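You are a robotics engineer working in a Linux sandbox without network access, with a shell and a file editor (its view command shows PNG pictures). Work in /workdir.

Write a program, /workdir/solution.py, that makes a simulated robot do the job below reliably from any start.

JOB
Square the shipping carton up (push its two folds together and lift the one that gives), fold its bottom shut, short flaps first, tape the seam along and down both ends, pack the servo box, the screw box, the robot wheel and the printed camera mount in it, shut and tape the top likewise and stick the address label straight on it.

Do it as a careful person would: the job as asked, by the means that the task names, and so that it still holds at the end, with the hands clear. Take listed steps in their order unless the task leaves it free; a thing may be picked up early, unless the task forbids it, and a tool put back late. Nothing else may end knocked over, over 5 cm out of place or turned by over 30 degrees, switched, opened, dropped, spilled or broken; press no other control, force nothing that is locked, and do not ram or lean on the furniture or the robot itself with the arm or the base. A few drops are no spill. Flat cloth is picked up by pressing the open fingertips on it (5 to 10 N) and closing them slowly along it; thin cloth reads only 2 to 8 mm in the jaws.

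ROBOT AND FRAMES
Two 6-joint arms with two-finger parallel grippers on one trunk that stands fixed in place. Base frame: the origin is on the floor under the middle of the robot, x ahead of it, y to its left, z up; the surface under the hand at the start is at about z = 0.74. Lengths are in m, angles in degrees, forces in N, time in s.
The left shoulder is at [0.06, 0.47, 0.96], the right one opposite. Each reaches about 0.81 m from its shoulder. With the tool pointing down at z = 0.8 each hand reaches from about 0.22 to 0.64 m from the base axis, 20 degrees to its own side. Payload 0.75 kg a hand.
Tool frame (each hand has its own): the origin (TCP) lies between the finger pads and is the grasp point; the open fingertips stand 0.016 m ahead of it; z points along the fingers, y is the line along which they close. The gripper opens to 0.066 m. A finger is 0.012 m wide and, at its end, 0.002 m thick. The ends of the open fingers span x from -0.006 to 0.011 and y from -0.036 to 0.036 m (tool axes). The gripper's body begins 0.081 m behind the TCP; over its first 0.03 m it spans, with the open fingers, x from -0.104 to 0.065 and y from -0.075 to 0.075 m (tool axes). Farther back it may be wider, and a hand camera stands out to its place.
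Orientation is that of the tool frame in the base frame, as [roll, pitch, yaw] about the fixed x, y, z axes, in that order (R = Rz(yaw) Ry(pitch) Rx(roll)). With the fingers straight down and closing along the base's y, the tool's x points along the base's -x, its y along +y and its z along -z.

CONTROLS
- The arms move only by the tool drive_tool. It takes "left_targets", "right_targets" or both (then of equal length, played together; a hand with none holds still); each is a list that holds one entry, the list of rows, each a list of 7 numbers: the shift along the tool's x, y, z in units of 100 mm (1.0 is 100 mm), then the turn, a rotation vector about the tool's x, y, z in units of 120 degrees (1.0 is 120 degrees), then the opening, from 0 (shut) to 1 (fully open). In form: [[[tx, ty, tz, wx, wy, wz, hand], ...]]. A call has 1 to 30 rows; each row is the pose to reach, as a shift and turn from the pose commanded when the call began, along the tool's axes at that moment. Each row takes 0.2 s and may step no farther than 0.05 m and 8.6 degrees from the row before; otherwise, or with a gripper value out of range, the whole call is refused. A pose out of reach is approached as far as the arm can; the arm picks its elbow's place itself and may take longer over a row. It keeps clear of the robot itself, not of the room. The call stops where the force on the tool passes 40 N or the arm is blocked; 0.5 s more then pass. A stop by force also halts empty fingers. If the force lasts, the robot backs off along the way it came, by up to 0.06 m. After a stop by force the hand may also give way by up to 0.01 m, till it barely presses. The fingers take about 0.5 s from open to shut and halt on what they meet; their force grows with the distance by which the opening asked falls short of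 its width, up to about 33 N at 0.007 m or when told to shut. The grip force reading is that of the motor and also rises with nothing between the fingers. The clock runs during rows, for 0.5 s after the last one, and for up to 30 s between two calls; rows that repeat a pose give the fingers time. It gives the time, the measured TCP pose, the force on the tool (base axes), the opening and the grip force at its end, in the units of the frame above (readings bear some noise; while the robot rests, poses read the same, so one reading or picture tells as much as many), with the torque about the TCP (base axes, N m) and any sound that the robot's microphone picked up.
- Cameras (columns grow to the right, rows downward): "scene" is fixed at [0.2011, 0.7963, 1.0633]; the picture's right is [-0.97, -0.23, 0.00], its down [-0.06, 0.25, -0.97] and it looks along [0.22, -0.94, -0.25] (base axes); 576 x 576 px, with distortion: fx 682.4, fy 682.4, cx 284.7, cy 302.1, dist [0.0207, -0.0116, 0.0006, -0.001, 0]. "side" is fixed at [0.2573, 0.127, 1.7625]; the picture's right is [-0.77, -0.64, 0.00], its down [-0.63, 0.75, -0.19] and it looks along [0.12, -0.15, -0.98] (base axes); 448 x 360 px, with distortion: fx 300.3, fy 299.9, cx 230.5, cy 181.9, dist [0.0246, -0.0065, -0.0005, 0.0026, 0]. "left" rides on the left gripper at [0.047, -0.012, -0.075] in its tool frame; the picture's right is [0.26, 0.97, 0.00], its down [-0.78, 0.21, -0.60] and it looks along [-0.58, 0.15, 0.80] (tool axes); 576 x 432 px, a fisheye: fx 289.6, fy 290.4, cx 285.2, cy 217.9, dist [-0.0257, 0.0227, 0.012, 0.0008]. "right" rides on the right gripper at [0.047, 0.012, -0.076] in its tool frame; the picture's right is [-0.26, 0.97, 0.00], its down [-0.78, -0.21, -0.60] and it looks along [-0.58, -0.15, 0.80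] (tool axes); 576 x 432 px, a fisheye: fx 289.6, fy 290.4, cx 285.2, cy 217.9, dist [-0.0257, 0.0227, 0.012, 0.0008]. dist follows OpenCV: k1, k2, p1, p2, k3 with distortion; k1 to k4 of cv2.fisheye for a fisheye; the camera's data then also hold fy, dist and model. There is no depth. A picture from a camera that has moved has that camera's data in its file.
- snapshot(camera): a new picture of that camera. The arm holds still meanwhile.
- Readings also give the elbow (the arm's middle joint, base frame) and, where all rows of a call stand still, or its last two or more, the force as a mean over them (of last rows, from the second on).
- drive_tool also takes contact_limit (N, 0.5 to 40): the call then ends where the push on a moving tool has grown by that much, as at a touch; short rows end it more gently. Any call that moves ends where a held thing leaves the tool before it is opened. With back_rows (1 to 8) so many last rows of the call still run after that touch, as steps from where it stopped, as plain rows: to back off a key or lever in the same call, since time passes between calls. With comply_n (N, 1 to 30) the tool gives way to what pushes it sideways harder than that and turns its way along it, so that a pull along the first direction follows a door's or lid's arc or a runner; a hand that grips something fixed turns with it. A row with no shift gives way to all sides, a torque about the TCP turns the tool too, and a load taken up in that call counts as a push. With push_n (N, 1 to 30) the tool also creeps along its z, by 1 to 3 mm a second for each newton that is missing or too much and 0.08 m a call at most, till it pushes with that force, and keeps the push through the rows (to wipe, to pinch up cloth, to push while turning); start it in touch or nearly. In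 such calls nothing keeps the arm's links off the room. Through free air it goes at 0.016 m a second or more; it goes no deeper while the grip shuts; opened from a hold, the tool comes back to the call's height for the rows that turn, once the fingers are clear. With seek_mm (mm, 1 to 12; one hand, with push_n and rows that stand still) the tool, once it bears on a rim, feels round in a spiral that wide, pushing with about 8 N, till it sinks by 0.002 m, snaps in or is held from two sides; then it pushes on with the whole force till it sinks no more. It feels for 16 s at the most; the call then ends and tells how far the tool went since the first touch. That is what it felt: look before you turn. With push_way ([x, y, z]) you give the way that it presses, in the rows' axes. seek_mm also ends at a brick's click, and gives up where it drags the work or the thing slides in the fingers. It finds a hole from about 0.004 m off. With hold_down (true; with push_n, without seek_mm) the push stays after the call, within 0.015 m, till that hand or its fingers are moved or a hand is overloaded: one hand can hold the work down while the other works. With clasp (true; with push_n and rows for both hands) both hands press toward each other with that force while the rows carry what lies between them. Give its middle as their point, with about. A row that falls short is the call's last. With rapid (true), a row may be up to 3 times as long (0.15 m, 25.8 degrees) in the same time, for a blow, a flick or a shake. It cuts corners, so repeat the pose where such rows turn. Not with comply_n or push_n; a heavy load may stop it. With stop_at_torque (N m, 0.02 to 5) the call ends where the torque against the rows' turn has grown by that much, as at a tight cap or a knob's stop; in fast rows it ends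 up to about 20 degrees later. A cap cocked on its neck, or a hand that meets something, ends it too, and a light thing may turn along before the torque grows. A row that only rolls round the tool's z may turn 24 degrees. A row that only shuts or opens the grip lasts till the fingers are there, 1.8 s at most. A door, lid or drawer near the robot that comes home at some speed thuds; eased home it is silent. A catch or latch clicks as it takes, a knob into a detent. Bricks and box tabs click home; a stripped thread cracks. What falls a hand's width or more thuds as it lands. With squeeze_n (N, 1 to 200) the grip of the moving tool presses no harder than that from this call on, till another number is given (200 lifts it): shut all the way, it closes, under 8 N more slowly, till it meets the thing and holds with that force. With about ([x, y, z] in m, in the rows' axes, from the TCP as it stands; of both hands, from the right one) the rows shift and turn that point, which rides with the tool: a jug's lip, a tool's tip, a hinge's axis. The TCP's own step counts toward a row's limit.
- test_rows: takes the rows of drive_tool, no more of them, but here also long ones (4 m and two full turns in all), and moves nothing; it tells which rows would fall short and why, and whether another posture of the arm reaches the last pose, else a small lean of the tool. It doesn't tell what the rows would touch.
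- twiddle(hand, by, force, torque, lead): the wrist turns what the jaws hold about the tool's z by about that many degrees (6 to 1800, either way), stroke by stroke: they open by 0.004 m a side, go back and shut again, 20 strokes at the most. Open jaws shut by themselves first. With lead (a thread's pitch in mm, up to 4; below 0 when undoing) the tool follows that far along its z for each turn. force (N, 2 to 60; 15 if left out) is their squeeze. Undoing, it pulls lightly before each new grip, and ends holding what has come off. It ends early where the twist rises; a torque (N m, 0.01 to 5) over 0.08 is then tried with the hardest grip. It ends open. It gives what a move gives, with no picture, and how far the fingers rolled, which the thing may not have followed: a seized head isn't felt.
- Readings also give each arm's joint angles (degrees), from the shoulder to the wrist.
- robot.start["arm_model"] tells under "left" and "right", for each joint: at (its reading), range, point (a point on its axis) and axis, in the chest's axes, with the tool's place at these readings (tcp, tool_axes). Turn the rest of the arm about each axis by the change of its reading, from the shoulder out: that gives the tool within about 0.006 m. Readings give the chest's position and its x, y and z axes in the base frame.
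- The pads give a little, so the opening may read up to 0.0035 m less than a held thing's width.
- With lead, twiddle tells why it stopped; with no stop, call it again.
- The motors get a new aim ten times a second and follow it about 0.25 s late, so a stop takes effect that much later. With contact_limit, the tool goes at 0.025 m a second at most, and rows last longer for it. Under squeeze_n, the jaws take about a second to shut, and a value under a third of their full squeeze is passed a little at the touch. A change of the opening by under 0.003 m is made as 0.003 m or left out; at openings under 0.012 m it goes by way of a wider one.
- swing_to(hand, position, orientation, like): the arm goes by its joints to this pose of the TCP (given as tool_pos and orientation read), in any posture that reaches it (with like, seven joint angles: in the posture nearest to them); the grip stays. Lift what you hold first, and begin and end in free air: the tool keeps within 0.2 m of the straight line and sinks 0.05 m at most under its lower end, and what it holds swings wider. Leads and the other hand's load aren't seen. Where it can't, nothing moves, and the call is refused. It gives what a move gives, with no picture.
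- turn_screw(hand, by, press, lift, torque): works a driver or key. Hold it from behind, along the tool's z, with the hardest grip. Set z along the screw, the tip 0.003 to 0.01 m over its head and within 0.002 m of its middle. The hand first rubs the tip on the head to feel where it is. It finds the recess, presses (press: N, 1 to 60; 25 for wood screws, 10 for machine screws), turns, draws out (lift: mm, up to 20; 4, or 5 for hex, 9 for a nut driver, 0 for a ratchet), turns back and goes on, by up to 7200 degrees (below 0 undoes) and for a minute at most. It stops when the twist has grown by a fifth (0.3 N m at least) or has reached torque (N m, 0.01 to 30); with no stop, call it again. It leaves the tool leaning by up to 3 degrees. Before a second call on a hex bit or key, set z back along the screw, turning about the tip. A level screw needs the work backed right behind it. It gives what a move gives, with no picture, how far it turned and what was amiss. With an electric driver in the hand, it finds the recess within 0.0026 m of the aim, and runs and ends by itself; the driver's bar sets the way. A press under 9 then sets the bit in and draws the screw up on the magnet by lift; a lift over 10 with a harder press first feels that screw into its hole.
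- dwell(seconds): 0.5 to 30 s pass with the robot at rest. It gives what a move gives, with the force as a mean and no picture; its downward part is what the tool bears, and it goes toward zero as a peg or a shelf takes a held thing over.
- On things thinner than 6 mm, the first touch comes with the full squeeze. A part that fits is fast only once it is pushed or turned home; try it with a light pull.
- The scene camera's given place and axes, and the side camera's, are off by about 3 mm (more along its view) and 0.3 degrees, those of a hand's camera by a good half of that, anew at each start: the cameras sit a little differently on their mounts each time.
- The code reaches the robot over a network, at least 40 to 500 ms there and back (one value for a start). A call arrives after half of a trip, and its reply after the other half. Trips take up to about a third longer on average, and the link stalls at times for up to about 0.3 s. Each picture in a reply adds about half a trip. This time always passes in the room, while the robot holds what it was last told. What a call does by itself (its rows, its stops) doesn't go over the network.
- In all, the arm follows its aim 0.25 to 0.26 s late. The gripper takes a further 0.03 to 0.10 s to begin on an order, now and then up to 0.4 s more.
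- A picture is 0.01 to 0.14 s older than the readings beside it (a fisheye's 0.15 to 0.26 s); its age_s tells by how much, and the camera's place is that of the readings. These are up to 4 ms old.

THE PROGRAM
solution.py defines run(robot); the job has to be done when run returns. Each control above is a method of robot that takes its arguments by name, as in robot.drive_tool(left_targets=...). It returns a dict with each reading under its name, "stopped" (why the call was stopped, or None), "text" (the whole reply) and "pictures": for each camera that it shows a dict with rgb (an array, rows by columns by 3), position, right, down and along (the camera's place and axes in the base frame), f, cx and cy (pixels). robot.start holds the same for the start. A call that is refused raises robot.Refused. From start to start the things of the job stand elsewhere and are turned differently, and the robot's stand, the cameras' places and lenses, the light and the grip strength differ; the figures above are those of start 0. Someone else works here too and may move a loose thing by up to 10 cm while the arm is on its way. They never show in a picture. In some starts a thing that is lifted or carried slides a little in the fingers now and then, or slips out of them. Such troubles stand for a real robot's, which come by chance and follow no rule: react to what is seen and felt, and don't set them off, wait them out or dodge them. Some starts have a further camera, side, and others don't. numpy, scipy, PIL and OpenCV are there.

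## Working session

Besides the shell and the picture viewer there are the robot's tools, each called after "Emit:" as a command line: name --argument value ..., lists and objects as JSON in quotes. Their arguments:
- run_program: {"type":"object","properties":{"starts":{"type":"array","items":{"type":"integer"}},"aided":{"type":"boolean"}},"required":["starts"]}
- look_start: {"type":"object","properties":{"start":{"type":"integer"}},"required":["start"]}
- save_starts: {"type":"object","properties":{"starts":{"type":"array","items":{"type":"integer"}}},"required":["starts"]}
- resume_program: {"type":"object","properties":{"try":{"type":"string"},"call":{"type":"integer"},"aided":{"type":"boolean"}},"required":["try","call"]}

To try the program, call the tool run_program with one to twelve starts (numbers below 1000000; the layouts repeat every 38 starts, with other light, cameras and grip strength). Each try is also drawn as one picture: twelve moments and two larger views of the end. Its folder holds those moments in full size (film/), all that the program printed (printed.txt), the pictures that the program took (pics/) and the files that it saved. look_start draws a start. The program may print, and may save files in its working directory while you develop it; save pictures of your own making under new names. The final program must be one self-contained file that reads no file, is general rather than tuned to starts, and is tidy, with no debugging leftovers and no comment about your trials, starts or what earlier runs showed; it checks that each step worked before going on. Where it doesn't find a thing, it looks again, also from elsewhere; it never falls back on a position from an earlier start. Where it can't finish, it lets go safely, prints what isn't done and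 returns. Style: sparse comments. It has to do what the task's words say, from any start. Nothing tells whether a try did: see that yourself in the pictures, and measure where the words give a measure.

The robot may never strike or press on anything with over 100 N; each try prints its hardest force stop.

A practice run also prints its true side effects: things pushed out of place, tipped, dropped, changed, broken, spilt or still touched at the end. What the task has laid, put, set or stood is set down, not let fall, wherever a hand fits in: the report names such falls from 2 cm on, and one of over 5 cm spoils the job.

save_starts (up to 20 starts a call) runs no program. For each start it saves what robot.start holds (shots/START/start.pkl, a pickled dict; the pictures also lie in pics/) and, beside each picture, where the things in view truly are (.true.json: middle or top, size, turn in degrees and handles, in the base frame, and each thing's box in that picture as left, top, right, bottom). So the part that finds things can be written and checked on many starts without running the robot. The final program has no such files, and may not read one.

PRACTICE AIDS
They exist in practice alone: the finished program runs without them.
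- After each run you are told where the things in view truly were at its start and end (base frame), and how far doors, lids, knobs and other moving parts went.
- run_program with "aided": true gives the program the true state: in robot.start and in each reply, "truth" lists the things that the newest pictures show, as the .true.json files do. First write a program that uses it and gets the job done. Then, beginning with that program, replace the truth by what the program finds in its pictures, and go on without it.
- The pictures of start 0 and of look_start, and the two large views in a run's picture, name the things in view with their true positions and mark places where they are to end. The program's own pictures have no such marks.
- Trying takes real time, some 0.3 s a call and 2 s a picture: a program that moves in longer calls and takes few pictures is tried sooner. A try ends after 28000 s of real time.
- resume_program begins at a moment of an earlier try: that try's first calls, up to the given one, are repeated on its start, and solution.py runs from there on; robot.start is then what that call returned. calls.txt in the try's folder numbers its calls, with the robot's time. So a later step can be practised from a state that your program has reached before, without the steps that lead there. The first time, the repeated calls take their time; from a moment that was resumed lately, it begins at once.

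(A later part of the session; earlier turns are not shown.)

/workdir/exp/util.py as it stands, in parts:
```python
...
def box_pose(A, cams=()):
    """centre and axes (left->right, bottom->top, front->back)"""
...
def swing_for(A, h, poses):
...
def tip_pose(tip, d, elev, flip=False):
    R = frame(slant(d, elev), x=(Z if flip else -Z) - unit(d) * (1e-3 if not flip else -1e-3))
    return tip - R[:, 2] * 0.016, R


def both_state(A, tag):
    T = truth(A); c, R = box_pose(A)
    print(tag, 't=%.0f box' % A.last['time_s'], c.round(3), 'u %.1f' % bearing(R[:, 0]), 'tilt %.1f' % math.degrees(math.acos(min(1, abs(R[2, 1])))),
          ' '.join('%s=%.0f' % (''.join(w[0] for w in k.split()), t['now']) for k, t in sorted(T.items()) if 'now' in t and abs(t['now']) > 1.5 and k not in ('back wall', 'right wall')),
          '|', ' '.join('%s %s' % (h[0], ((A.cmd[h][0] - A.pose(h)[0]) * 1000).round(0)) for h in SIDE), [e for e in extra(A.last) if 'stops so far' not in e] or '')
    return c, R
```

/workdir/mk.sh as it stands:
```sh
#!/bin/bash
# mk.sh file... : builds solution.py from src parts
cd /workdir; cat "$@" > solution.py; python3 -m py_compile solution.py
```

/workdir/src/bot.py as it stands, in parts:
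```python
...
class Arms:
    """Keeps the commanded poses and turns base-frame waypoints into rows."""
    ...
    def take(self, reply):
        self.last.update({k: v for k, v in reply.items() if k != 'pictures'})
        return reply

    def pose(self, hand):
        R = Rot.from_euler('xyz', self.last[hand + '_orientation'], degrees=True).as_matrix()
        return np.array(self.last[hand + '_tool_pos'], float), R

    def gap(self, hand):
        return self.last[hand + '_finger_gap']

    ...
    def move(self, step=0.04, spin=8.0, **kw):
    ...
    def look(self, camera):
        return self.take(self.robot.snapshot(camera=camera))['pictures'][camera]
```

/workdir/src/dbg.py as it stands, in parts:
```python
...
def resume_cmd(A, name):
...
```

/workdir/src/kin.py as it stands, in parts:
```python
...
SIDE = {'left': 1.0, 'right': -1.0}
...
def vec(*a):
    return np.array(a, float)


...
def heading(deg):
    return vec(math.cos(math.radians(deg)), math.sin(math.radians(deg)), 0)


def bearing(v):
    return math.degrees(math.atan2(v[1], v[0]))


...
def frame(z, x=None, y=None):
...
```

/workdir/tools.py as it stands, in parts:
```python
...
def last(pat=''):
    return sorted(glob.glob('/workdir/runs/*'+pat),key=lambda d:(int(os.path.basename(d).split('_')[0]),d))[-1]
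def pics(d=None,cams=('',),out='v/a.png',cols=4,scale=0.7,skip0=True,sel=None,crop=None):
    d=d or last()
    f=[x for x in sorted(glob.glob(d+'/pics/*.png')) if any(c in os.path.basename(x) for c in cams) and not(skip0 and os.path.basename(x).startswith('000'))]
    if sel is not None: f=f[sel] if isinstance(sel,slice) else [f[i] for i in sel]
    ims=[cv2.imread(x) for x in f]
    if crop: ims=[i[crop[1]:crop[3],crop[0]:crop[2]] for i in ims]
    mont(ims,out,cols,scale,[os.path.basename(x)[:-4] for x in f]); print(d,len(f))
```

Emit:
resume_program --try "026_start1" --call 88 --aided true

```text
start 1: the program ran to its end; ended at 137 s after 28 calls; force stops 2, the hardest at 49 N; side effects: order back bottom is still touched; order front bottom is still touched; picture: runs/027_start1/film.png
truly, at the start (base frame, m): shipping carton middle [0.392, -0.043, 0.742], turned -77.0 degrees; servo box middle [0.318, 0.176, 0.754], turned -115.0 degrees; shipping carton inside top [0.349, -0.053, 0.818], turned -77.0 degrees; screw box middle [0.414, 0.184, 0.756], turned -37.0 degrees; robot wheel middle [0.418, 0.288, 0.751], turned 68.0 degrees; printed camera mount middle [0.33, 0.297, 0.757], turned 37.0 degrees; address label middle [0.592, 0.253, 0.815], turned -87.0 degrees; shipping carton left bottom flap middle [0.303, -0.032, 0.748], turned to 0.0 degrees (shut 90.0, open 0.0); shipping carton front bottom flap middle [0.305, -0.062, 0.742], turned to 0.0 degrees (shut 90.0, open 0.0); shipping carton left wall middle [0.385, -0.013, 0.748], turned to 2.0 degrees (shut 90.0, open 0.0); shipping carton back bottom flap middle [0.339, -0.208, 0.751], turned to 0.0 degrees (shut 90.0, open 0.0); shipping carton back wall middle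 [0.425, -0.189, 0.751], turned to 178.0 degrees (shut 90.0, open 0.0); shipping carton right bottom flap middle [0.349, -0.237, 0.744], turned to -0.0 degrees (shut 90.0, open 0.0); shipping carton left top flap middle [0.468, 0.005, 0.748], turned to 0.0 degrees (shut 90.0, open 0.0); shipping carton front top flap middle [0.479, -0.023, 0.742], turned to 0.0 degrees (shut 90.0, open 0.0); shipping carton back top flap middle [0.512, -0.169, 0.751], turned to 0.0 degrees (shut 90.0, open 0.0)
truly, at the end (base frame, m): shipping carton middle [0.305, -0.138, 0.951], turned -101.0 degrees; servo box middle [0.318, 0.176, 0.754], turned -115.0 degrees; shipping carton inside top [0.379, -0.151, 0.998], turned -101.0 degrees; screw box middle [0.414, 0.184, 0.756], turned -37.0 degrees; robot wheel middle [0.418, 0.288, 0.751], turned 68.0 degrees; printed camera mount middle [0.33, 0.297, 0.757], turned 37.0 degrees; address label middle [0.592, 0.253, 0.815], turned -87.0 degrees; shipping carton front bottom flap middle [0.31, -0.137, 1.04], turned to 11.2 degrees (shut 90.0, open 0.0); shipping carton back bottom flap middle [0.448, -0.162, 1.045], turned to 8.9 degrees (shut 90.0, open 0.0); shipping carton back wall middle [0.456, -0.166, 0.956], turned to 89.8 degrees (shut 90.0, open 0.0); shipping carton right bottom flap middle [0.366, -0.219, 1.01], turned to 77.6 degrees (shut 90.0, open 0.0); shipping carton left bottom flap middle [0.392, -0.082, 1.009], turned to 74.3 degrees (shut 90.0, open 0.0); shipping carton right wall middle [0.361, -0.257, 0.956], turned to 90.2 degrees (shut 90.0, open 0.0); shipping carton left wall middle [0.401, -0.047, 0.952], turned to 90.2 degrees (shut 90.0, open 0.0); shipping carton back top flap middle [0.458, -0.168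, 0.868], turned to 0.5 degrees (shut 90.0, open 0.0); shipping carton front top flap middle [0.307, -0.14, 0.862], turned to -0.4 degrees (shut 90.0, open 0.0)
truly, parts that move: shipping carton left bottom flap turns from 90 (shut) to 0 (open) degrees: 0 at the start, 0 to 124.5 on the way, 74.3 at the end; shipping carton front bottom flap turns from 90 (shut) to 0 (open) degrees: 0 at the start, -2.5 to 11.5 on the way, 11.2 at the end; shipping carton left wall turns from 90 (shut) to 0 (open) degrees: 2 at the start, 2 to 97.5 on the way, 90.2 at the end; shipping carton back bottom flap turns from 90 (shut) to 0 (open) degrees: 0 at the start, -3.1 to 10.6 on the way, 8.9 at the end; shipping carton back wall turns from 90 (shut) to 0 (open) degrees: 178 at the start, 82.5 to 178 on the way, 89.8 at the end; shipping carton right bottom flap turns from 90 (shut) to 0 (open) degrees: -0 at the start, -2.1 to 130.7 on the way, 77.6 at the end; shipping carton left top flap turns from 90 (shut) to 0 (open) degrees: 0 at the start, 0 to 0 on the way, 0 at the end; shipping carton front top flap turns from 90 (shut) to 0 (open) degrees: 0 at the start, -0.4 to 6.1 on the way, -0.4 at the end
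bf=2 lw=95 | l [ 1. -4. 11.] r [2. 3. 4.] 
(0.025, 0.043) t=103 box [ 0.39  -0.151  0.866] u -84.4 tilt 0.0 lbf=23 lw=94 rbf=16 | l [ -8. -11.   9.] r [-6. 17.  4.] 
(0.043, 0.022) t=104 box [ 0.387 -0.143  0.866] u -86.1 tilt 0.0 bbf=-3 lbf=57 lw=95 rbf=40 | l [ -9. -12.   6.] r [-10.  16.  -0.] 
(0.047, 0.0) t=105 box [ 0.388 -0.144  0.866] u -86.4 tilt 0.0 bbf=-3 fbf=-2 lbf=77 lw=93 rbf=76 | l [-9. -7. -2.] r [-12.  11.  -9.] 
(0.043, -0.025) t=106 box [ 0.385 -0.145  0.866] u -84.6 tilt 0.0 lbf=110 lw=92 rbf=131 | l [-0.  1. -2.] r [ 1. -3. -2.] 
(0.04, -0.035) t=107 box [ 0.385 -0.145  0.866] u -84.6 tilt 0.0 lbf=122 lw=92 rbf=130 | l [ 1.  2. -1.] r [ 1. -8. -9.] 
held t=113 box [ 0.385 -0.144  0.867] u -84.6 tilt 0.1 lbf=124 lw=92 rbf=130 | l [2. 2. 1.] r [ 1. -9. -9.] 
free t=115 box [ 0.38  -0.148  0.866] u -83.0 tilt 0.0 lbf=74 lw=92 rbf=78 | l [-1.  3. 21.] r [ 1.  0. 14.] 
(-0.045, 0.1) t=118 box [ 0.38  -0.148  0.866] u -82.6 tilt 0.0 lbf=74 lw=92 rbf=78 | l [ 0. -2. 11.] r [1. 2. 9.] 
(-0.045, 0.05) t=120 box [ 0.38  -0.148  0.866] u -82.6 tilt 0.0 lbf=74 lw=92 rbf=78 | l [-1. -2.  5.] r [2. 2. 4.] 
(-0.01, 0.05) t=121 box [ 0.375 -0.154  0.866] u -87.3 tilt 0.0 bbf=5 fbf=6 lbf=74 lw=91 rbf=78 | l [12.  0. 11.] r [-4.  7. 17.] 
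(0.02, 0.043) t=122 box [ 0.366 -0.164  0.866] u -93.0 tilt 0.0 bbf=9 fbf=11 lbf=74 lw=90 rbf=78 | l [38. 10.  5.] r [-17.  21.  11.] 
(0.04, 0.022) t=124 box [ 0.364 -0.17   0.866] u -97.7 tilt 0.0 bbf=10 fbf=12 lbf=74 lw=90 rbf=78 | l [58. 21. -8.] r [-34.  29. -10.] 
(0.047, 0.0) t=125 box [ 0.364 -0.17   0.866] u -97.6 tilt 0.0 bbf=11 fbf=11 lbf=75 lw=90 rbf=78 | l [ 69.  28. -22.] r [-42.  29. -26.] 
(0.047, -0.015) t=126 box [ 0.362 -0.172  0.866] u -98.8 tilt 0.2 bbf=10 fbf=8 lbf=75 lw=90 rbf=78 | l [0. 0. 0.] r [0. 0. 0.] ['stopped in row 1 (right hand): the force on the tool passed its limit at 46 N (the readings are from after the stop); the commanded pose is now the measured one']
(0.047, -0.03) t=128 box [ 0.365 -0.172  0.866] u -99.2 tilt 0.2 bbf=10 fbf=8 lbf=75 lw=90 rbf=78 | l [0. 0. 0.] r [0. 0. 0.] ['stopped in row 7 (right hand): the force on the tool passed its limit at 49 N (the readings are from after the stop); the commanded pose is now the measured one']
held t=134 box [ 0.364 -0.173  0.866] u -99.3 tilt 0.3 bbf=8 fbf=7 lbf=74 lw=90 rbf=78 | l [ 3.  1. -1.] r [-2.  2. -0.] 
free t=137 box [ 0.381 -0.152  0.953] u -100.9 tilt 2.5 bbf=9 fbf=11 lbf=74 lw=90 rbf=78 | l [10.  3. 17.] r [-8. 14. -0.]
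```

```bash
cd /workdir; head -8 runs/027_start1/printed.txt; cat runs/027_start1/calls.txt | tail -30 | tr '\n' ';'; python3 -c "
from tools import *
pics(cams=('scene','side'),cols=3,scale=1.0, sel=slice(-5,None))"
```

```text
start t=94 box [ 0.39  -0.152  0.866] u -82.6/0.1 up -90.3 bw=83 lw=97 rw=97
swing left margin 31 [ 48.  15.  82.  28.  52. -46.]
swing right margin 41 [   3.    3.   98.   40.   85. -101.]
(-0.035, 0.05) t=101 box [ 0.391 -0.153  0.866] u -83.1 tilt 0.0 lw=97 | l [-0. -2.  4.] r [1. 2. 2.] 
(0.0, 0.05) t=102 box [ 0.39  -0.15   0.866] u -83.6 tilt 0.0 lbf=2 lw=95 | l [ 1. -4. 11.] r [2. 3. 4.] 
(0.025, 0.043) t=103 box [ 0.39  -0.151  0.866] u -84.4 tilt 0.0 lbf=23 lw=94 rbf=16 | l [ -8. -11.   9.] r [-6. 17.  4.] 
(0.043, 0.022) t=104 box [ 0.387 -0.143  0.866] u -86.1 tilt 0.0 bbf=-3 lbf=57 lw=95 rbf=40 | l [ -9. -12.   6.] r [-10.  16.  -0.] 
(0.047, 0.0) t=105 box [ 0.388 -0.144  0.866] u -86.4 tilt 0.0 bbf=-3 fbf=-2 lbf=77 lw=93 rbf=76 | l [-9. -7. -2.] r [-12.  11.  -9.] 
87 93.5 s snapshot;88 93.7 s snapshot;89 93.9 s snapshot;90 94.8 s drive_tool;91 96.7 s swing_to;92 99.1 s swing_to;93 100.8 s drive_tool;94 102.0 s drive_tool;95 103.1 s drive_tool;96 104.2 s drive_tool;97 105.2 s drive_tool;98 106.2 s drive_tool;99 107.1 s drive_tool;100 107.2 s snapshot;101 112.9 s dwell;102 115.4 s drive_tool;103 115.6 s snapshot;104 118.5 s drive_tool;105 120.0 s drive_tool;106 121.2 s drive_tool;107 122.5 s drive_tool;108 123.5 s drive_tool;109 124.6 s drive_tool;110 125.7 s drive_tool;111 127.7 s drive_tool;112 127.8 s snapshot;113 134.5 s dwell;114 136.9 s drive_tool;115 137.0 s snapshot;116 137.2 s snapshot;/workdir/runs/027_start1 5
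```

View /workdir/v/a.png

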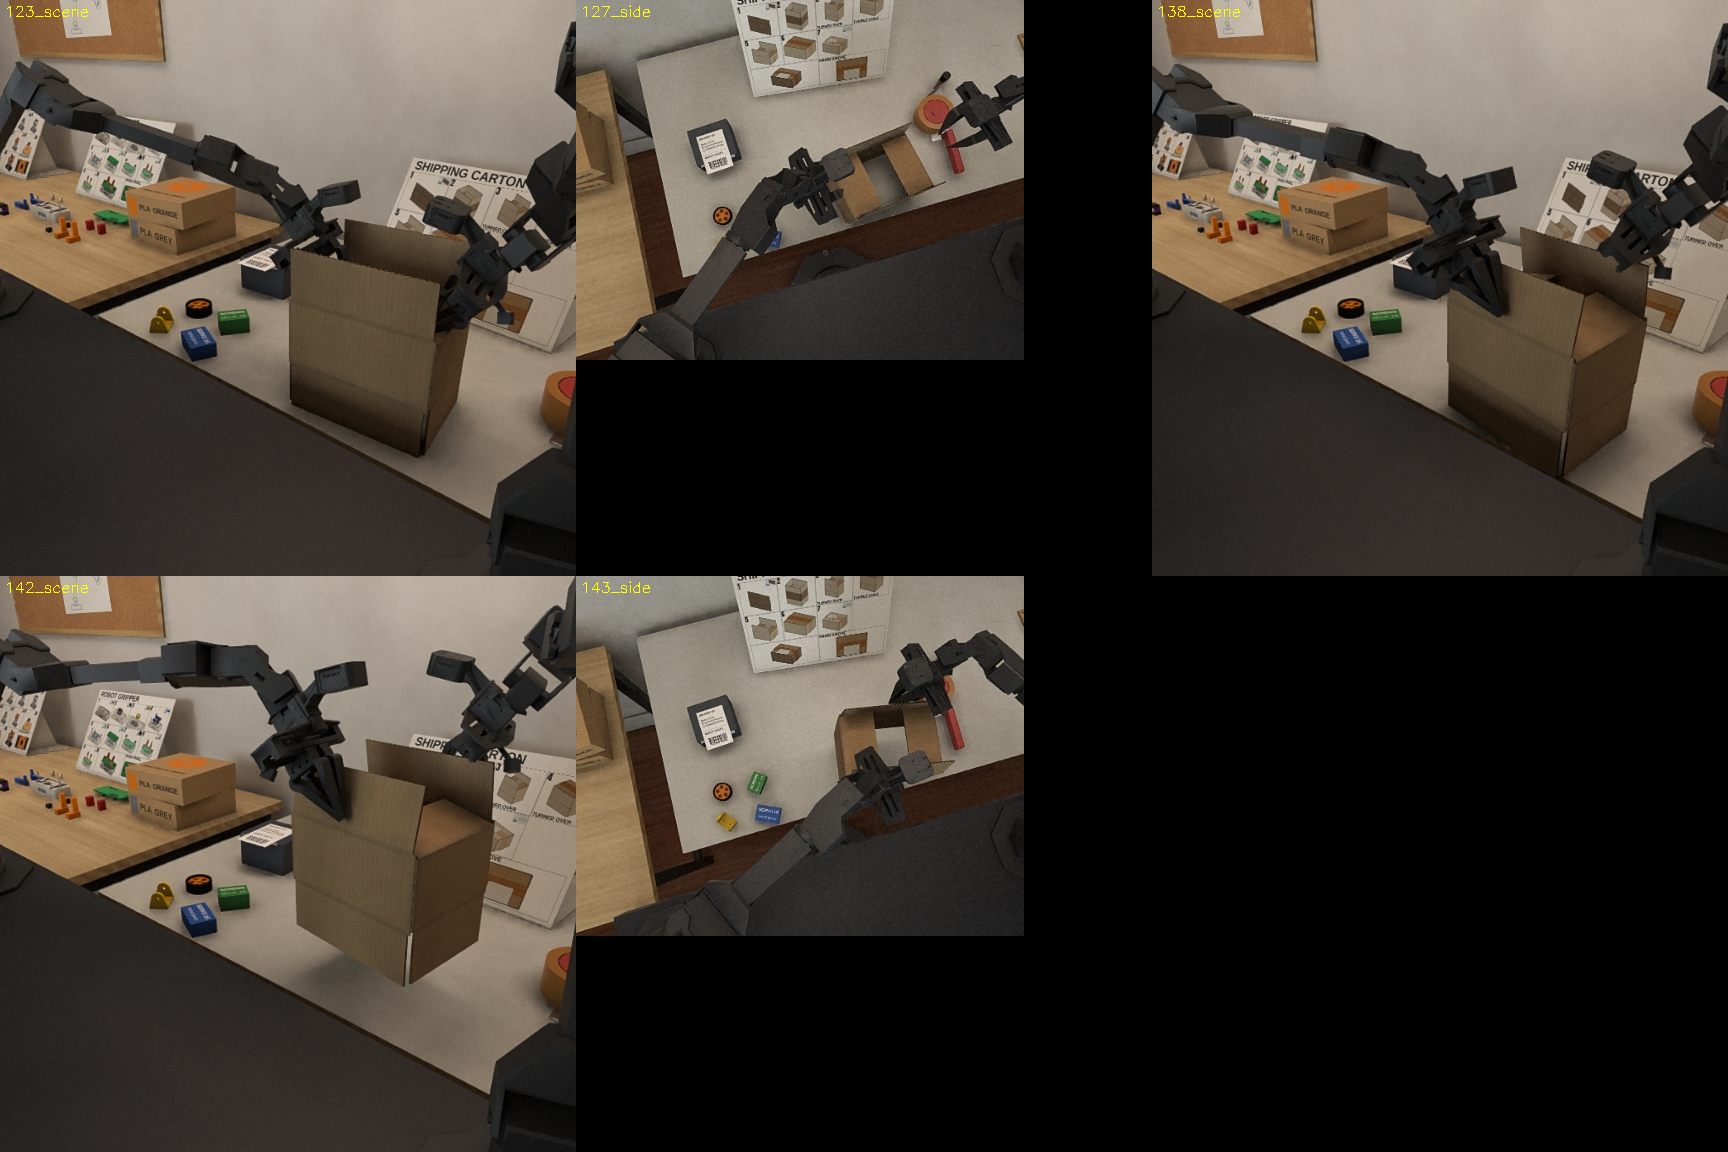

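```bash
cd /workdir
cat > exp/e15.py <<'EOF'


def run(robot):
    A = Arms(robot)
    resume_cmd(A, '027_start1')
    A.move(left=[(A.cmd['left'][0] + vec(-0.03, 0.15, 0.03),)])
    for sgn, gaps in ((1, (0.045, 0.03, 0.02, 0.012)), (-1, (0.045, 0.03, 0.02))):
        c, R = box_pose(A, ['side']); top = vec(c[0], c[1], 0.74 + 0.176); u = heading(bearing(R[:, 0])); w = np.cross(Z, u)
        Rg = frame(-Z, x=-w)
        p = top + sgn * u * (0.105 - 0.008)
        if sgn > 0:
            swing_for(A, 'right', [(p + 0.12 * Z, Rg), (p, Rg)])
        A.move(right=[(p + 0.12 * Z, Rg, 1)])
        A.move(right=[(p + (0.016 - 0.022 + 0.004) * Z, Rg)], step=0.02); both_state(A, 'down')
        for g in gaps:
            A.move(right=[(A.cmd['right'][0] * vec(0, 0, 1) + (top + sgn * u * (0.108 - g / 2)) * vec(1, 1, 0), None, g / 0.066)] * 2); both_state(A, 'gap %.3f %.4f grip %.0f' % (g, A.gap('right'), A.last['right_gripper_force']))
        A.look('scene')
        A.take(robot.dwell(seconds=4)); both_state(A, 'held')
        A.move(right=[(p + A.cmd['right'][0] * vec(0, 0, 1) - p * vec(0, 0, 1), None, 1)] * 2)
        A.move(right=[(p + 0.12 * Z,)], step=0.02); both_state(A, 'free')
    A.look('scene'); A.look('right')
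EOF
./mk.sh src/kin.py src/bot.py src/cam.py src/dbg.py exp/util.py exp/e15.py
```

```text
(no output)
```

Emit:
resume_program --try "027_start1" --call 103 --aided true

```text
start 1: the program ran to its end; ended at 151 s after 25 calls; force stops 0; side effects: none; picture: runs/028_start1/film.png
truly, at the start (base frame, m): shipping carton middle [0.392, -0.043, 0.742], turned -77.0 degrees; servo box middle [0.318, 0.176, 0.754], turned -115.0 degrees; shipping carton inside top [0.349, -0.053, 0.818], turned -77.0 degrees; screw box middle [0.414, 0.184, 0.756], turned -37.0 degrees; robot wheel middle [0.418, 0.288, 0.751], turned 68.0 degrees; printed camera mount middle [0.33, 0.297, 0.757], turned 37.0 degrees; address label middle [0.592, 0.253, 0.815], turned -87.0 degrees; shipping carton left bottom flap middle [0.303, -0.032, 0.748], turned to 0.0 degrees (shut 90.0, open 0.0); shipping carton front bottom flap middle [0.305, -0.062, 0.742], turned to 0.0 degrees (shut 90.0, open 0.0); shipping carton left wall middle [0.385, -0.013, 0.748], turned to 2.0 degrees (shut 90.0, open 0.0); shipping carton back bottom flap middle [0.339, -0.208, 0.751], turned to 0.0 degrees (shut 90.0, open 0.0); shipping carton back wall middle [0.425, -0.189, 0.751], turned to 178.0 degrees (shut 90.0, open 0.0); shipping carton right bottom flap middle [0.349, -0.237, 0.744], turned to -0.0 degrees (shut 90.0, open 0.0); shipping carton left top flap middle [0.468, 0.005, 0.748], turned to 0.0 degrees (shut 90.0, open 0.0); shipping carton front top flap middle [0.479, -0.023, 0.742], turned to 0.0 degrees (shut 90.0, open 0.0); shipping carton back top flap middle [0.512, -0.169, 0.751], turned to 0.0 degrees (shut 90.0, open 0.0)
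truly, at the end (base frame, m): shipping carton middle [0.308, -0.166, 0.866], turned -79.0 degrees; servo box middle [0.318, 0.176, 0.754], turned -115.0 degrees; shipping carton inside top [0.383, -0.151, 0.911], turned -79.0 degrees; screw box middle [0.414, 0.184, 0.756], turned -37.0 degrees; robot wheel middle [0.418, 0.288, 0.751], turned 68.0 degrees; printed camera mount middle [0.33, 0.297, 0.757], turned 37.0 degrees; address label middle [0.592, 0.253, 0.815], turned -87.0 degrees; shipping carton left bottom flap middle [0.37, -0.083, 0.915], turned to 86.7 degrees (shut 90.0, open 0.0); shipping carton front bottom flap middle [0.307, -0.166, 0.955], turned to -1.4 degrees (shut 90.0, open 0.0); shipping carton back bottom flap middle [0.458, -0.135, 0.955], turned to -0.3 degrees (shut 90.0, open 0.0); shipping carton left wall middle [0.362, -0.046, 0.866], turned to 90.3 degrees (shut 90.0, open 0.0); shipping carton right bottom flap middle [0.396, -0.218, 0.913], turned to 90.5 degrees (shut 90.0, open 0.0); shipping carton back wall middle [0.458, -0.135, 0.866], turned to 89.7 degrees (shut 90.0, open 0.0); shipping carton left top flap middle [0.362, -0.046, 0.782], turned to 0.0 degrees (shut 90.0, open 0.0); shipping carton right wall middle [0.404, -0.255, 0.866], turned to 90.3 degrees (shut 90.0, open 0.0); shipping carton front top flap middle [0.308, -0.166, 0.778], turned to 0.8 degrees (shut 90.0, open 0.0)
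truly, parts that move: shipping carton left bottom flap turns from 90 (shut) to 0 (open) degrees: 0 at the start, 0 to 145.3 on the way, 86.7 at the end; shipping carton front bottom flap turns from 90 (shut) to 0 (open) degrees: 0 at the start, -2.5 to 0.2 on the way, -1.4 at the end; shipping carton left wall turns from 90 (shut) to 0 (open) degrees: 2 at the start, 2 to 96.7 on the way, 90.3 at the end; shipping carton back bottom flap turns from 90 (shut) to 0 (open) degrees: 0 at the start, -3.1 to 0 on the way, -0.3 at the end; shipping carton back wall turns from 90 (shut) to 0 (open) degrees: 178 at the start, 83.3 to 178 on the way, 89.7 at the end; shipping carton right bottom flap turns from 90 (shut) to 0 (open) degrees: -0 at the start, -0 to 158.8 on the way, 90.5 at the end; shipping carton left top flap turns from 90 (shut) to 0 (open) degrees: 0 at the start, 0 to 0 on the way, 0 at the end; shipping carton front top flap turns from 90 (shut) to 0 (open) degrees: 0 at the start, 0 to 1.5 on the way, 0.8 at the end
swing right margin 38 [34.  8. 84.  0. 88. 27.]
down t=123 box [ 0.38  -0.148  0.866] u -82.4 tilt 0.6 lbf=74 rbf=117 | l [-3.  1. 14.] r [ 0.  1. -0.] 
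gap 0.045 0.0450 grip 1 t=124 box [ 0.379 -0.153  0.866] u -81.8 tilt 0.5 lbf=74 rbf=119 | l [-2.  1. 14.] r [1. 5. 4.] 
gap 0.030 0.0311 grip 3 t=125 box [ 0.376 -0.147  0.866] u -80.6 tilt 0.5 lbf=74 rbf=129 | l [-3.  1. 14.] r [ 2. -3.  4.] 
gap 0.020 0.0190 grip 5 t=126 box [ 0.375 -0.146  0.868] u -80.0 tilt 0.5 lbf=73 rbf=147 | l [-2.  1. 14.] r [ 1. -2.  6.] 
gap 0.012 0.0126 grip 2 t=127 box [ 0.375 -0.146  0.866] u -79.4 tilt 0.5 lbf=73 rbf=159 | l [-2.  1. 14.] r [0. 0. 0.] ['stopped in row 2 (right hand): the held thing left the tool; the commanded pose is now the measured one']
held t=132 box [ 0.375 -0.146  0.866] u -79.4 tilt 0.6 lbf=73 rbf=158 | l [-2.  1. 13.] r [ 0. -0. -0.] 
free t=135 box [ 0.374 -0.152  0.866] u -80.1 tilt 0.4 lbf=73 lw=92 rbf=91 | l [-2.  1. 13.] r [-0.  1.  9.] 
down t=139 box [ 0.376 -0.15   0.866] u -80.5 tilt 0.5 lbf=107 lw=91 rbf=91 | l [-2.  1. 13.] r [ 0. -3. -6.] 
gap 0.045 0.0451 grip 0 t=140 box [ 0.375 -0.149  0.866] u -81.3 tilt 0.5 lbf=120 lw=89 rbf=91 | l [-2.  1. 13.] r [ 3. -4.  6.] 
gap 0.030 0.0314 grip 3 t=141 box [ 0.381 -0.153  0.868] u -79.9 tilt 1.6 lbf=130 lw=90 rbf=91 | l [-2.  1. 13.] r [-1.  3.  2.] 
gap 0.020 0.0198 grip 5 t=143 box [ 0.384 -0.153  0.869] u -78.4 tilt 2.0 lbf=145 lw=91 rbf=91 | l [-2.  1. 13.] r [0. 0. 0.] ['stopped in row 2 (right hand): the held thing left the tool; the commanded pose is now the measured one']
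held t=148 box [ 0.384 -0.153  0.869] u -78.4 tilt 2.0 lbf=145 lw=91 rbf=91 | l [-2.  1. 13.] r [-0. -0. -0.] 
free t=151 box [ 0.383 -0.15   0.866] u -78.5 tilt 0.4 lbf=87 lw=90 rbf=90 | l [-2.  1. 13.] r [-1.  3.  2.]
```

```bash
cd /workdir
cat > exp/e16.py <<'EOF'


def run(robot):
    A = Arms(robot)
    resume_cmd(A, '028_start1')
    c, R = box_pose(A, ['side']); top = vec(c[0], c[1], 0.74 + 0.176); u = heading(bearing(R[:, 0])); w = np.cross(Z, u)
    def long(h, off, hh, el=50):
        d = u * SIDE[h]; s = w * SIDE[h]
        return tip_pose(top - d * 0.008 - s * (0.075 - off) + (hh + 0.008) * Z, d, el) + (0,)
    way = [(-0.045, 0.10), (-0.045, 0.05), (-0.01, 0.05), (0.02, 0.043), (0.04, 0.022), (0.047, 0.0), (0.047, -0.015), (0.047, -0.03)]
    swing_for(A, 'right', [long('right', -0.045, 0.12)] + [long('right', *k) for k in way])
    for k in way:
        A.move(**{h: [long(h, *k)] for h in SIDE}, step=0.015 if k[1] < 0.1 else 0.04); both_state(A, str(k))
    A.look('scene')
    A.take(robot.dwell(seconds=6)); both_state(A, 'held')
    A.move(**{h: [long(h, 0.03, 0.04), long(h, 0.0, 0.11)] for h in SIDE}, step=0.02); both_state(A, 'free')
    A.look('scene'); A.look('side')
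EOF
./mk.sh src/kin.py src/bot.py src/cam.py src/dbg.py exp/util.py exp/e16.py; tail -1 runs/028_start1/calls.txt
```

```text
128 151.4 s snapshot
```

Emit:
resume_program --try "028_start1" --call 128 --aided true

```text
start 1: the program ran to its end; ended at 174 s after 15 calls; force stops 0; side effects: order back bottom is still touched; picture: runs/029_start1/film.png
truly, at the start (base frame, m): shipping carton middle [0.392, -0.043, 0.742], turned -77.0 degrees; servo box middle [0.318, 0.176, 0.754], turned -115.0 degrees; shipping carton inside top [0.349, -0.053, 0.818], turned -77.0 degrees; screw box middle [0.414, 0.184, 0.756], turned -37.0 degrees; robot wheel middle [0.418, 0.288, 0.751], turned 68.0 degrees; printed camera mount middle [0.33, 0.297, 0.757], turned 37.0 degrees; address label middle [0.592, 0.253, 0.815], turned -87.0 degrees; shipping carton left bottom flap middle [0.303, -0.032, 0.748], turned to 0.0 degrees (shut 90.0, open 0.0); shipping carton front bottom flap middle [0.305, -0.062, 0.742], turned to 0.0 degrees (shut 90.0, open 0.0); shipping carton left wall middle [0.385, -0.013, 0.748], turned to 2.0 degrees (shut 90.0, open 0.0); shipping carton back bottom flap middle [0.339, -0.208, 0.751], turned to 0.0 degrees (shut 90.0, open 0.0); shipping carton back wall middle [0.425, -0.189, 0.751], turned to 178.0 degrees (shut 90.0, open 0.0); shipping carton right bottom flap middle [0.349, -0.237, 0.744], turned to -0.0 degrees (shut 90.0, open 0.0); shipping carton left top flap middle [0.468, 0.005, 0.748], turned to 0.0 degrees (shut 90.0, open 0.0); shipping carton front top flap middle [0.479, -0.023, 0.742], turned to 0.0 degrees (shut 90.0, open 0.0); shipping carton back top flap middle [0.512, -0.169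, 0.751], turned to 0.0 degrees (shut 90.0, open 0.0)
truly, at the end (base frame, m): shipping carton middle [0.364, -0.15, 0.858], turned -88.0 degrees; servo box middle [0.318, 0.176, 0.754], turned -115.0 degrees; shipping carton inside top [0.419, -0.148, 0.928], turned -88.0 degrees; screw box middle [0.414, 0.184, 0.756], turned -37.0 degrees; robot wheel middle [0.418, 0.288, 0.751], turned 68.0 degrees; printed camera mount middle [0.33, 0.297, 0.757], turned 37.0 degrees; address label middle [0.592, 0.253, 0.815], turned -87.0 degrees; shipping carton back bottom flap middle [0.466, -0.144, 0.992], turned to 14.3 degrees (shut 90.0, open 0.0); shipping carton front bottom flap middle [0.365, -0.15, 0.938], turned to 52.2 degrees (shut 90.0, open 0.0); shipping carton right bottom flap middle [0.42, -0.216, 0.929], turned to 90.3 degrees (shut 90.0, open 0.0); shipping carton back wall middle [0.507, -0.143, 0.914], turned to 89.4 degrees (shut 90.0, open 0.0); shipping carton left bottom flap middle [0.416, -0.078, 0.932], turned to 86.6 degrees (shut 90.0, open 0.0); shipping carton right wall middle [0.439, -0.253, 0.886], turned to 90.6 degrees (shut 90.0, open 0.0); shipping carton left wall middle [0.432, -0.04, 0.886], turned to 90.6 degrees (shut 90.0, open 0.0); shipping carton back top flap middle [0.54, -0.142, 0.832], turned to -0.9 degrees (shut 90.0, open 0.0); shipping carton right top flap middle [0.47, -0.252, 0.807], turned to -0.0 degrees (shut 90.0, open 0.0)
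truly, parts that move: shipping carton left bottom flap turns from 90 (shut) to 0 (open) degrees: 0 at the start, 0 to 145.3 on the way, 86.6 at the end; shipping carton front bottom flap turns from 90 (shut) to 0 (open) degrees: 0 at the start, -1.4 to 90.3 on the way, 52.2 at the end; shipping carton left wall turns from 90 (shut) to 0 (open) degrees: 2 at the start, 2 to 92.4 on the way, 90.6 at the end; shipping carton back bottom flap turns from 90 (shut) to 0 (open) degrees: 0 at the start, -0.3 to 33.9 on the way, 14.3 at the end; shipping carton back wall turns from 90 (shut) to 0 (open) degrees: 178 at the start, 87.6 to 178 on the way, 89.4 at the end; shipping carton right bottom flap turns from 90 (shut) to 0 (open) degrees: -0 at the start, -0 to 158.8 on the way, 90.3 at the end; shipping carton left top flap turns from 90 (shut) to 0 (open) degrees: 0 at the start, 0 to 0 on the way, 0 at the end; shipping carton front top flap turns from 90 (shut) to 0 (open) degrees: 0 at the start, 0 to 10 on the way, 3.7 at the end
swing right margin 37 [ 23.  33.  52.  39.  87. -78.]
(-0.045, 0.1) t=156 box [ 0.383 -0.151  0.866] u -78.5 tilt 0.0 lbf=87 lw=90 rbf=90 | l [-0. -2. 20.] r [-0. -1. 16.] 
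(-0.045, 0.05) t=158 box [ 0.383 -0.151  0.866] u -78.5 tilt 0.0 lbf=87 lw=90 rbf=90 | l [-2. -0. 14.] r [ 1.  1. 10.] 
(-0.01, 0.05) t=159 box [ 0.381 -0.153  0.866] u -82.6 tilt 0.0 bbf=7 fbf=6 lbf=87 lw=92 rbf=90 | l [11.  2. 19.] r [-5.  6. 20.] 
(0.02, 0.043) t=160 box [ 0.372 -0.159  0.866] u -88.2 tilt 0.0 bbf=17 fbf=22 lbf=87 lw=92 rbf=90 | l [26.  7. 17.] r [-11.  13.  15.] 
(0.04, 0.022) t=161 box [ 0.368 -0.16   0.866] u -88.7 tilt 0.1 bbf=26 btf=-2 fbf=34 ftf=4 lbf=87 lw=92 rbf=90 | l [43. 17.  4.] r [-20.  11.  -4.] 
(0.047, 0.0) t=162 box [ 0.357 -0.162  0.865] u -87.7 tilt 0.1 bbf=28 btf=-8 fbf=80 ftf=10 lbf=89 lw=92 rbf=90 | l [47. 22. -1.] r [-23.  11. -14.] 
(0.047, -0.015) t=163 box [ 0.357 -0.161  0.865] u -87.8 tilt 0.1 bbf=29 btf=-7 fbf=90 ftf=10 lbf=90 lw=92 rbf=90 | l [ 41.  22. -10.] r [-25.  11. -25.] 
(0.047, -0.03) t=164 box [ 0.365 -0.162  0.866] u -87.5 tilt 0.0 bbf=32 btf=-2 fbf=90 ftf=4 lbf=90 lw=92 rbf=90 | l [ 33.  23. -26.] r [-32.  12. -40.] 
held t=171 box [ 0.366 -0.162  0.866] u -87.5 tilt 0.0 bbf=34 fbf=90 ftf=4 lbf=90 lw=92 rbf=90 | l [ 32.  23. -26.] r [-33.  12. -40.] 
free t=173 box [ 0.435 -0.147  0.886] u -88.0 tilt 21.8 bbf=14 fbf=52 lbf=87 lw=91 rbf=90 | l [-3.  1. 42.] r [3. 0. 7.]
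```

```bash
cd /workdir; python3 -c "
from tools import *
pics(cams=('scene','side'),cols=3,scale=1.0, sel=slice(-3,None))"
```

```text
/workdir/runs/029_start1 3
```

View /workdir/v/a.png

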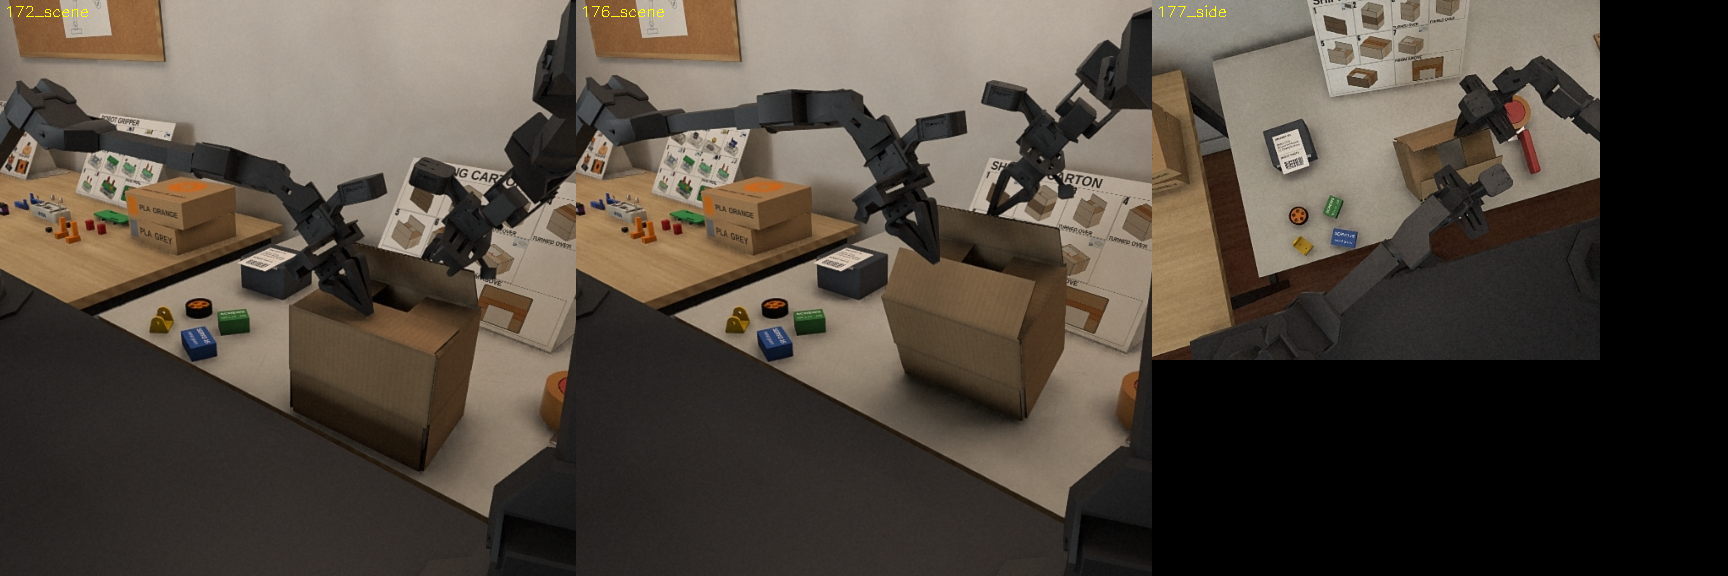

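```bash
cd /workdir
cat >> exp/util.py <<'EOF'


def track(A, off, gain=0.8, step=0.015, cap=0.045, **goals):
    r = A.move(**{h: [(g[0] + off[h],) + tuple(g[1:])] for h, g in goals.items()}, step=step)
    for h, g in goals.items():
        off[h] = off[h] + gain * (g[0] - A.pose(h)[0])
        n = np.linalg.norm(off[h])
        if n > cap: off[h] *= cap / n
    return r
EOF
cat > exp/e16.py <<'EOF'


def run(robot):
    A = Arms(robot)
    resume_cmd(A, '028_start1')
    c, R = box_pose(A, ['side']); top = vec(c[0], c[1], 0.74 + 0.18); u = heading(bearing(R[:, 0])); w = np.cross(Z, u)
    def long(h, off, hh, el=55):
        d = u * SIDE[h]; s = w * SIDE[h]
        return tip_pose(top + d * 0.008 - s * (0.075 - off) + hh * Z, d, el) + (0,)
    way = [(-0.04, 0.10), (-0.04, 0.058), (-0.012, 0.058), (0.005, 0.058), (0.02, 0.055), (0.032, 0.048), (0.043, 0.038), (0.05, 0.025), (0.052, 0.01), (0.05, -0.003)]
    swing_for(A, 'right', [long('right', -0.045, 0.12)] + [long('right', *k) for k in way])
    off = {h: 0.01 * Z for h in SIDE}
    for k in way:
        track(A, off, step=0.015 if k[1] < 0.1 else 0.04, **{h: long(h, *k) for h in SIDE}); both_state(A, str(k))
    A.look('scene')
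    A.take(robot.dwell(seconds=6)); both_state(A, 'held')
    for k in ((0.045, 0.03), (0.03, 0.06), (0.0, 0.11)):
        off = {h: off[h] * 0.4 + 0.008 * Z for h in SIDE}
        track(A, off, step=0.02, **{h: long(h, *k) for h in SIDE}); both_state(A, 'free')
    A.look('scene'); A.look('side')
EOF
./mk.sh src/kin.py src/bot.py src/cam.py src/dbg.py exp/util.py exp/e16.py
```

```text
(no output)
```

Emit:
resume_program --try "028_start1" --call 128 --aided true

```text
start 1: the program ran to its end; ended at 177 s after 19 calls; force stops 0; side effects: none; picture: runs/030_start1/film.png
truly, at the start (base frame, m): shipping carton middle [0.392, -0.043, 0.742], turned -77.0 degrees; servo box middle [0.318, 0.176, 0.754], turned -115.0 degrees; shipping carton inside top [0.349, -0.053, 0.818], turned -77.0 degrees; screw box middle [0.414, 0.184, 0.756], turned -37.0 degrees; robot wheel middle [0.418, 0.288, 0.751], turned 68.0 degrees; printed camera mount middle [0.33, 0.297, 0.757], turned 37.0 degrees; address label middle [0.592, 0.253, 0.815], turned -87.0 degrees; shipping carton left bottom flap middle [0.303, -0.032, 0.748], turned to 0.0 degrees (shut 90.0, open 0.0); shipping carton front bottom flap middle [0.305, -0.062, 0.742], turned to 0.0 degrees (shut 90.0, open 0.0); shipping carton left wall middle [0.385, -0.013, 0.748], turned to 2.0 degrees (shut 90.0, open 0.0); shipping carton back bottom flap middle [0.339, -0.208, 0.751], turned to 0.0 degrees (shut 90.0, open 0.0); shipping carton back wall middle [0.425, -0.189, 0.751], turned to 178.0 degrees (shut 90.0, open 0.0); shipping carton right bottom flap middle [0.349, -0.237, 0.744], turned to -0.0 degrees (shut 90.0, open 0.0); shipping carton left top flap middle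 [0.468, 0.005, 0.748], turned to 0.0 degrees (shut 90.0, open 0.0); shipping carton front top flap middle [0.479, -0.023, 0.742], turned to 0.0 degrees (shut 90.0, open 0.0); shipping carton back top flap middle [0.512, -0.169, 0.751], turned to 0.0 degrees (shut 90.0, open 0.0)
truly, at the end (base frame, m): shipping carton middle [0.245, -0.138, 0.861], turned -95.0 degrees; servo box middle [0.318, 0.176, 0.754], turned -115.0 degrees; shipping carton inside top [0.32, -0.146, 0.909], turned -95.0 degrees; screw box middle [0.414, 0.184, 0.756], turned -37.0 degrees; robot wheel middle [0.418, 0.288, 0.751], turned 68.0 degrees; printed camera mount middle [0.33, 0.297, 0.757], turned 37.0 degrees; address label middle [0.592, 0.253, 0.815], turned -87.0 degrees; shipping carton back bottom flap middle [0.387, -0.149, 0.954], turned to 12.0 degrees (shut 90.0, open 0.0); shipping carton left bottom flap middle [0.327, -0.076, 0.913], turned to 86.5 degrees (shut 90.0, open 0.0); shipping carton front bottom flap middle [0.259, -0.14, 0.947], turned to 25.9 degrees (shut 90.0, open 0.0); shipping carton right bottom flap middle [0.313, -0.213, 0.91], turned to 90.3 degrees (shut 90.0, open 0.0); shipping carton back wall middle [0.398, -0.15, 0.867], turned to 89.0 degrees (shut 90.0, open 0.0); shipping carton left wall middle [0.332, -0.038, 0.864], turned to 91.0 degrees (shut 90.0, open 0.0); shipping carton right wall middle [0.312, -0.251, 0.864], turned to 91.0 degrees (shut 90.0, open 0.0); shipping carton back top flap middle [0.401, -0.15, 0.778], turned to 0.0 degrees (shut 90.0, open 0.0); shipping carton left top flap middle [0.335, -0.038, 0.78], turned to 0.4 degrees (shut 90.0, open 0.0)
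truly, parts that move: shipping carton left bottom flap turns from 90 (shut) to 0 (open) degrees: 0 at the start, 0 to 86.9 on the way, 86.5 at the end; shipping carton front bottom flap turns from 90 (shut) to 0 (open) degrees: 0 at the start, -1.4 to 52.2 on the way, 25.9 at the end; shipping carton left wall turns from 90 (shut) to 0 (open) degrees: 2 at the start, 2 to 91.8 on the way, 91 at the end; shipping carton back bottom flap turns from 90 (shut) to 0 (open) degrees: 0 at the start, -0.3 to 24.6 on the way, 12 at the end; shipping carton back wall turns from 90 (shut) to 0 (open) degrees: 178 at the start, 88.2 to 178 on the way, 89 at the end; shipping carton right bottom flap turns from 90 (shut) to 0 (open) degrees: -0 at the start, -0 to 90.5 on the way, 90.3 at the end; shipping carton left top flap turns from 90 (shut) to 0 (open) degrees: 0 at the start, 0 to 0.4 on the way, 0.4 at the end; shipping carton front top flap turns from 90 (shut) to 0 (open) degrees: 0 at the start, 0 to 4.8 on the way, 2.6 at the end
swing right margin 32 [ 26.  35.  46.  34.  89. -73.]
(-0.04, 0.1) t=156 box [ 0.383 -0.151  0.866] u -78.5 tilt 0.0 lbf=87 lw=90 rbf=90 | l [0. 0. 0.] r [-2. -0. 22.] ['left hand out of reach, approached as far as the arm can: row 8 (row 8: the arm is stretched; short by 0.01 m and 0.0 degrees)']
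(-0.04, 0.058) t=158 box [ 0.383 -0.151  0.866] u -78.5 tilt 0.0 lbf=87 lw=90 rbf=90 | l [-2. -2.  2.] r [-1.  1. 21.] 
(-0.012, 0.058) t=159 box [ 0.38  -0.151  0.866] u -78.9 tilt 0.0 bbf=3 fbf=3 lbf=87 lw=90 rbf=90 | l [ 5.  4. 12.] r [-3.  3. 19.] 
(0.005, 0.058) t=160 box [ 0.374 -0.149  0.866] u -84.2 tilt 0.1 bbf=8 fbf=7 lbf=87 lw=92 rbf=90 | l [16.  6.  2.] r [-7.  6. 18.] 
(0.02, 0.055) t=161 box [ 0.373 -0.151  0.866] u -84.2 tilt 0.0 bbf=18 fbf=19 lbf=87 lw=92 rbf=90 | l [27. 11. -5.] r [-11.   8.  17.] 
(0.032, 0.048) t=162 box [ 0.366 -0.15   0.866] u -84.4 tilt 0.0 bbf=25 fbf=52 ftf=5 lbf=87 lw=91 rbf=90 | l [26. 12.  5.] r [-13.   9.  11.] 
(0.043, 0.038) t=163 box [ 0.346 -0.152  0.866] u -83.4 tilt 0.2 bbf=23 btf=-2 fbf=26 ftf=3 lbf=87 lw=91 rbf=90 | l [0. 0. 0.] r [-12.   9.   5.] ['left hand out of reach, approached as far as the arm can: row 2 (row 2: the arm is stretched; short by 0.007 m and 0.0 degrees)']
(0.05, 0.025) t=165 box [ 0.325 -0.151  0.864] u -86.5 tilt 1.7 bbf=15 fbf=26 lbf=87 lw=90 rbf=90 | l [26.  8. -1.] r [-12.   8.   5.] 
(0.052, 0.01) t=166 box [ 0.325 -0.149  0.864] u -90.7 tilt 1.8 bbf=15 fbf=26 lbf=86 lw=90 rbf=90 | l [ 30.  13. -11.] r [-14.  10.  -2.] 
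(0.05, -0.003) t=167 box [ 0.331 -0.149  0.864] u -91.2 tilt 1.6 bbf=18 btf=3 fbf=26 lbf=86 lw=90 rbf=90 | l [ 35.  19. -15.] r [-20.  12. -14.] 
held t=174 box [ 0.331 -0.149  0.864] u -91.2 tilt 1.6 bbf=19 btf=3 fbf=26 lbf=86 lw=90 rbf=90 | l [ 35.  19. -15.] r [-20.  12. -14.] 
free t=175 box [ 0.322 -0.144  0.864] u -95.0 tilt 2.2 bbf=12 fbf=26 lbf=86 lw=91 rbf=90 | l [12.  4. -1.] r [-3.  6. 10.] 
free t=176 box [ 0.322 -0.144  0.864] u -95.0 tilt 2.2 bbf=12 fbf=26 lbf=86 lw=91 rbf=90 | l [0. 0. 0.] r [10.  3. 22.] ['left hand out of reach, approached as far as the arm can: row 2 (row 2: the arm is stretched; short by 0.008 m and 0.0 degrees)']
free t=177 box [ 0.322 -0.144  0.864] u -95.0 tilt 2.2 bbf=12 fbf=26 lbf=86 lw=91 rbf=90 | l [0. 0. 0.] r [38.  5. 63.] ['left hand out of reach, approached as far as the arm can: row 1 (row 1: the arm is stretched; short by 0.009 m and 0.0 degrees)']
```

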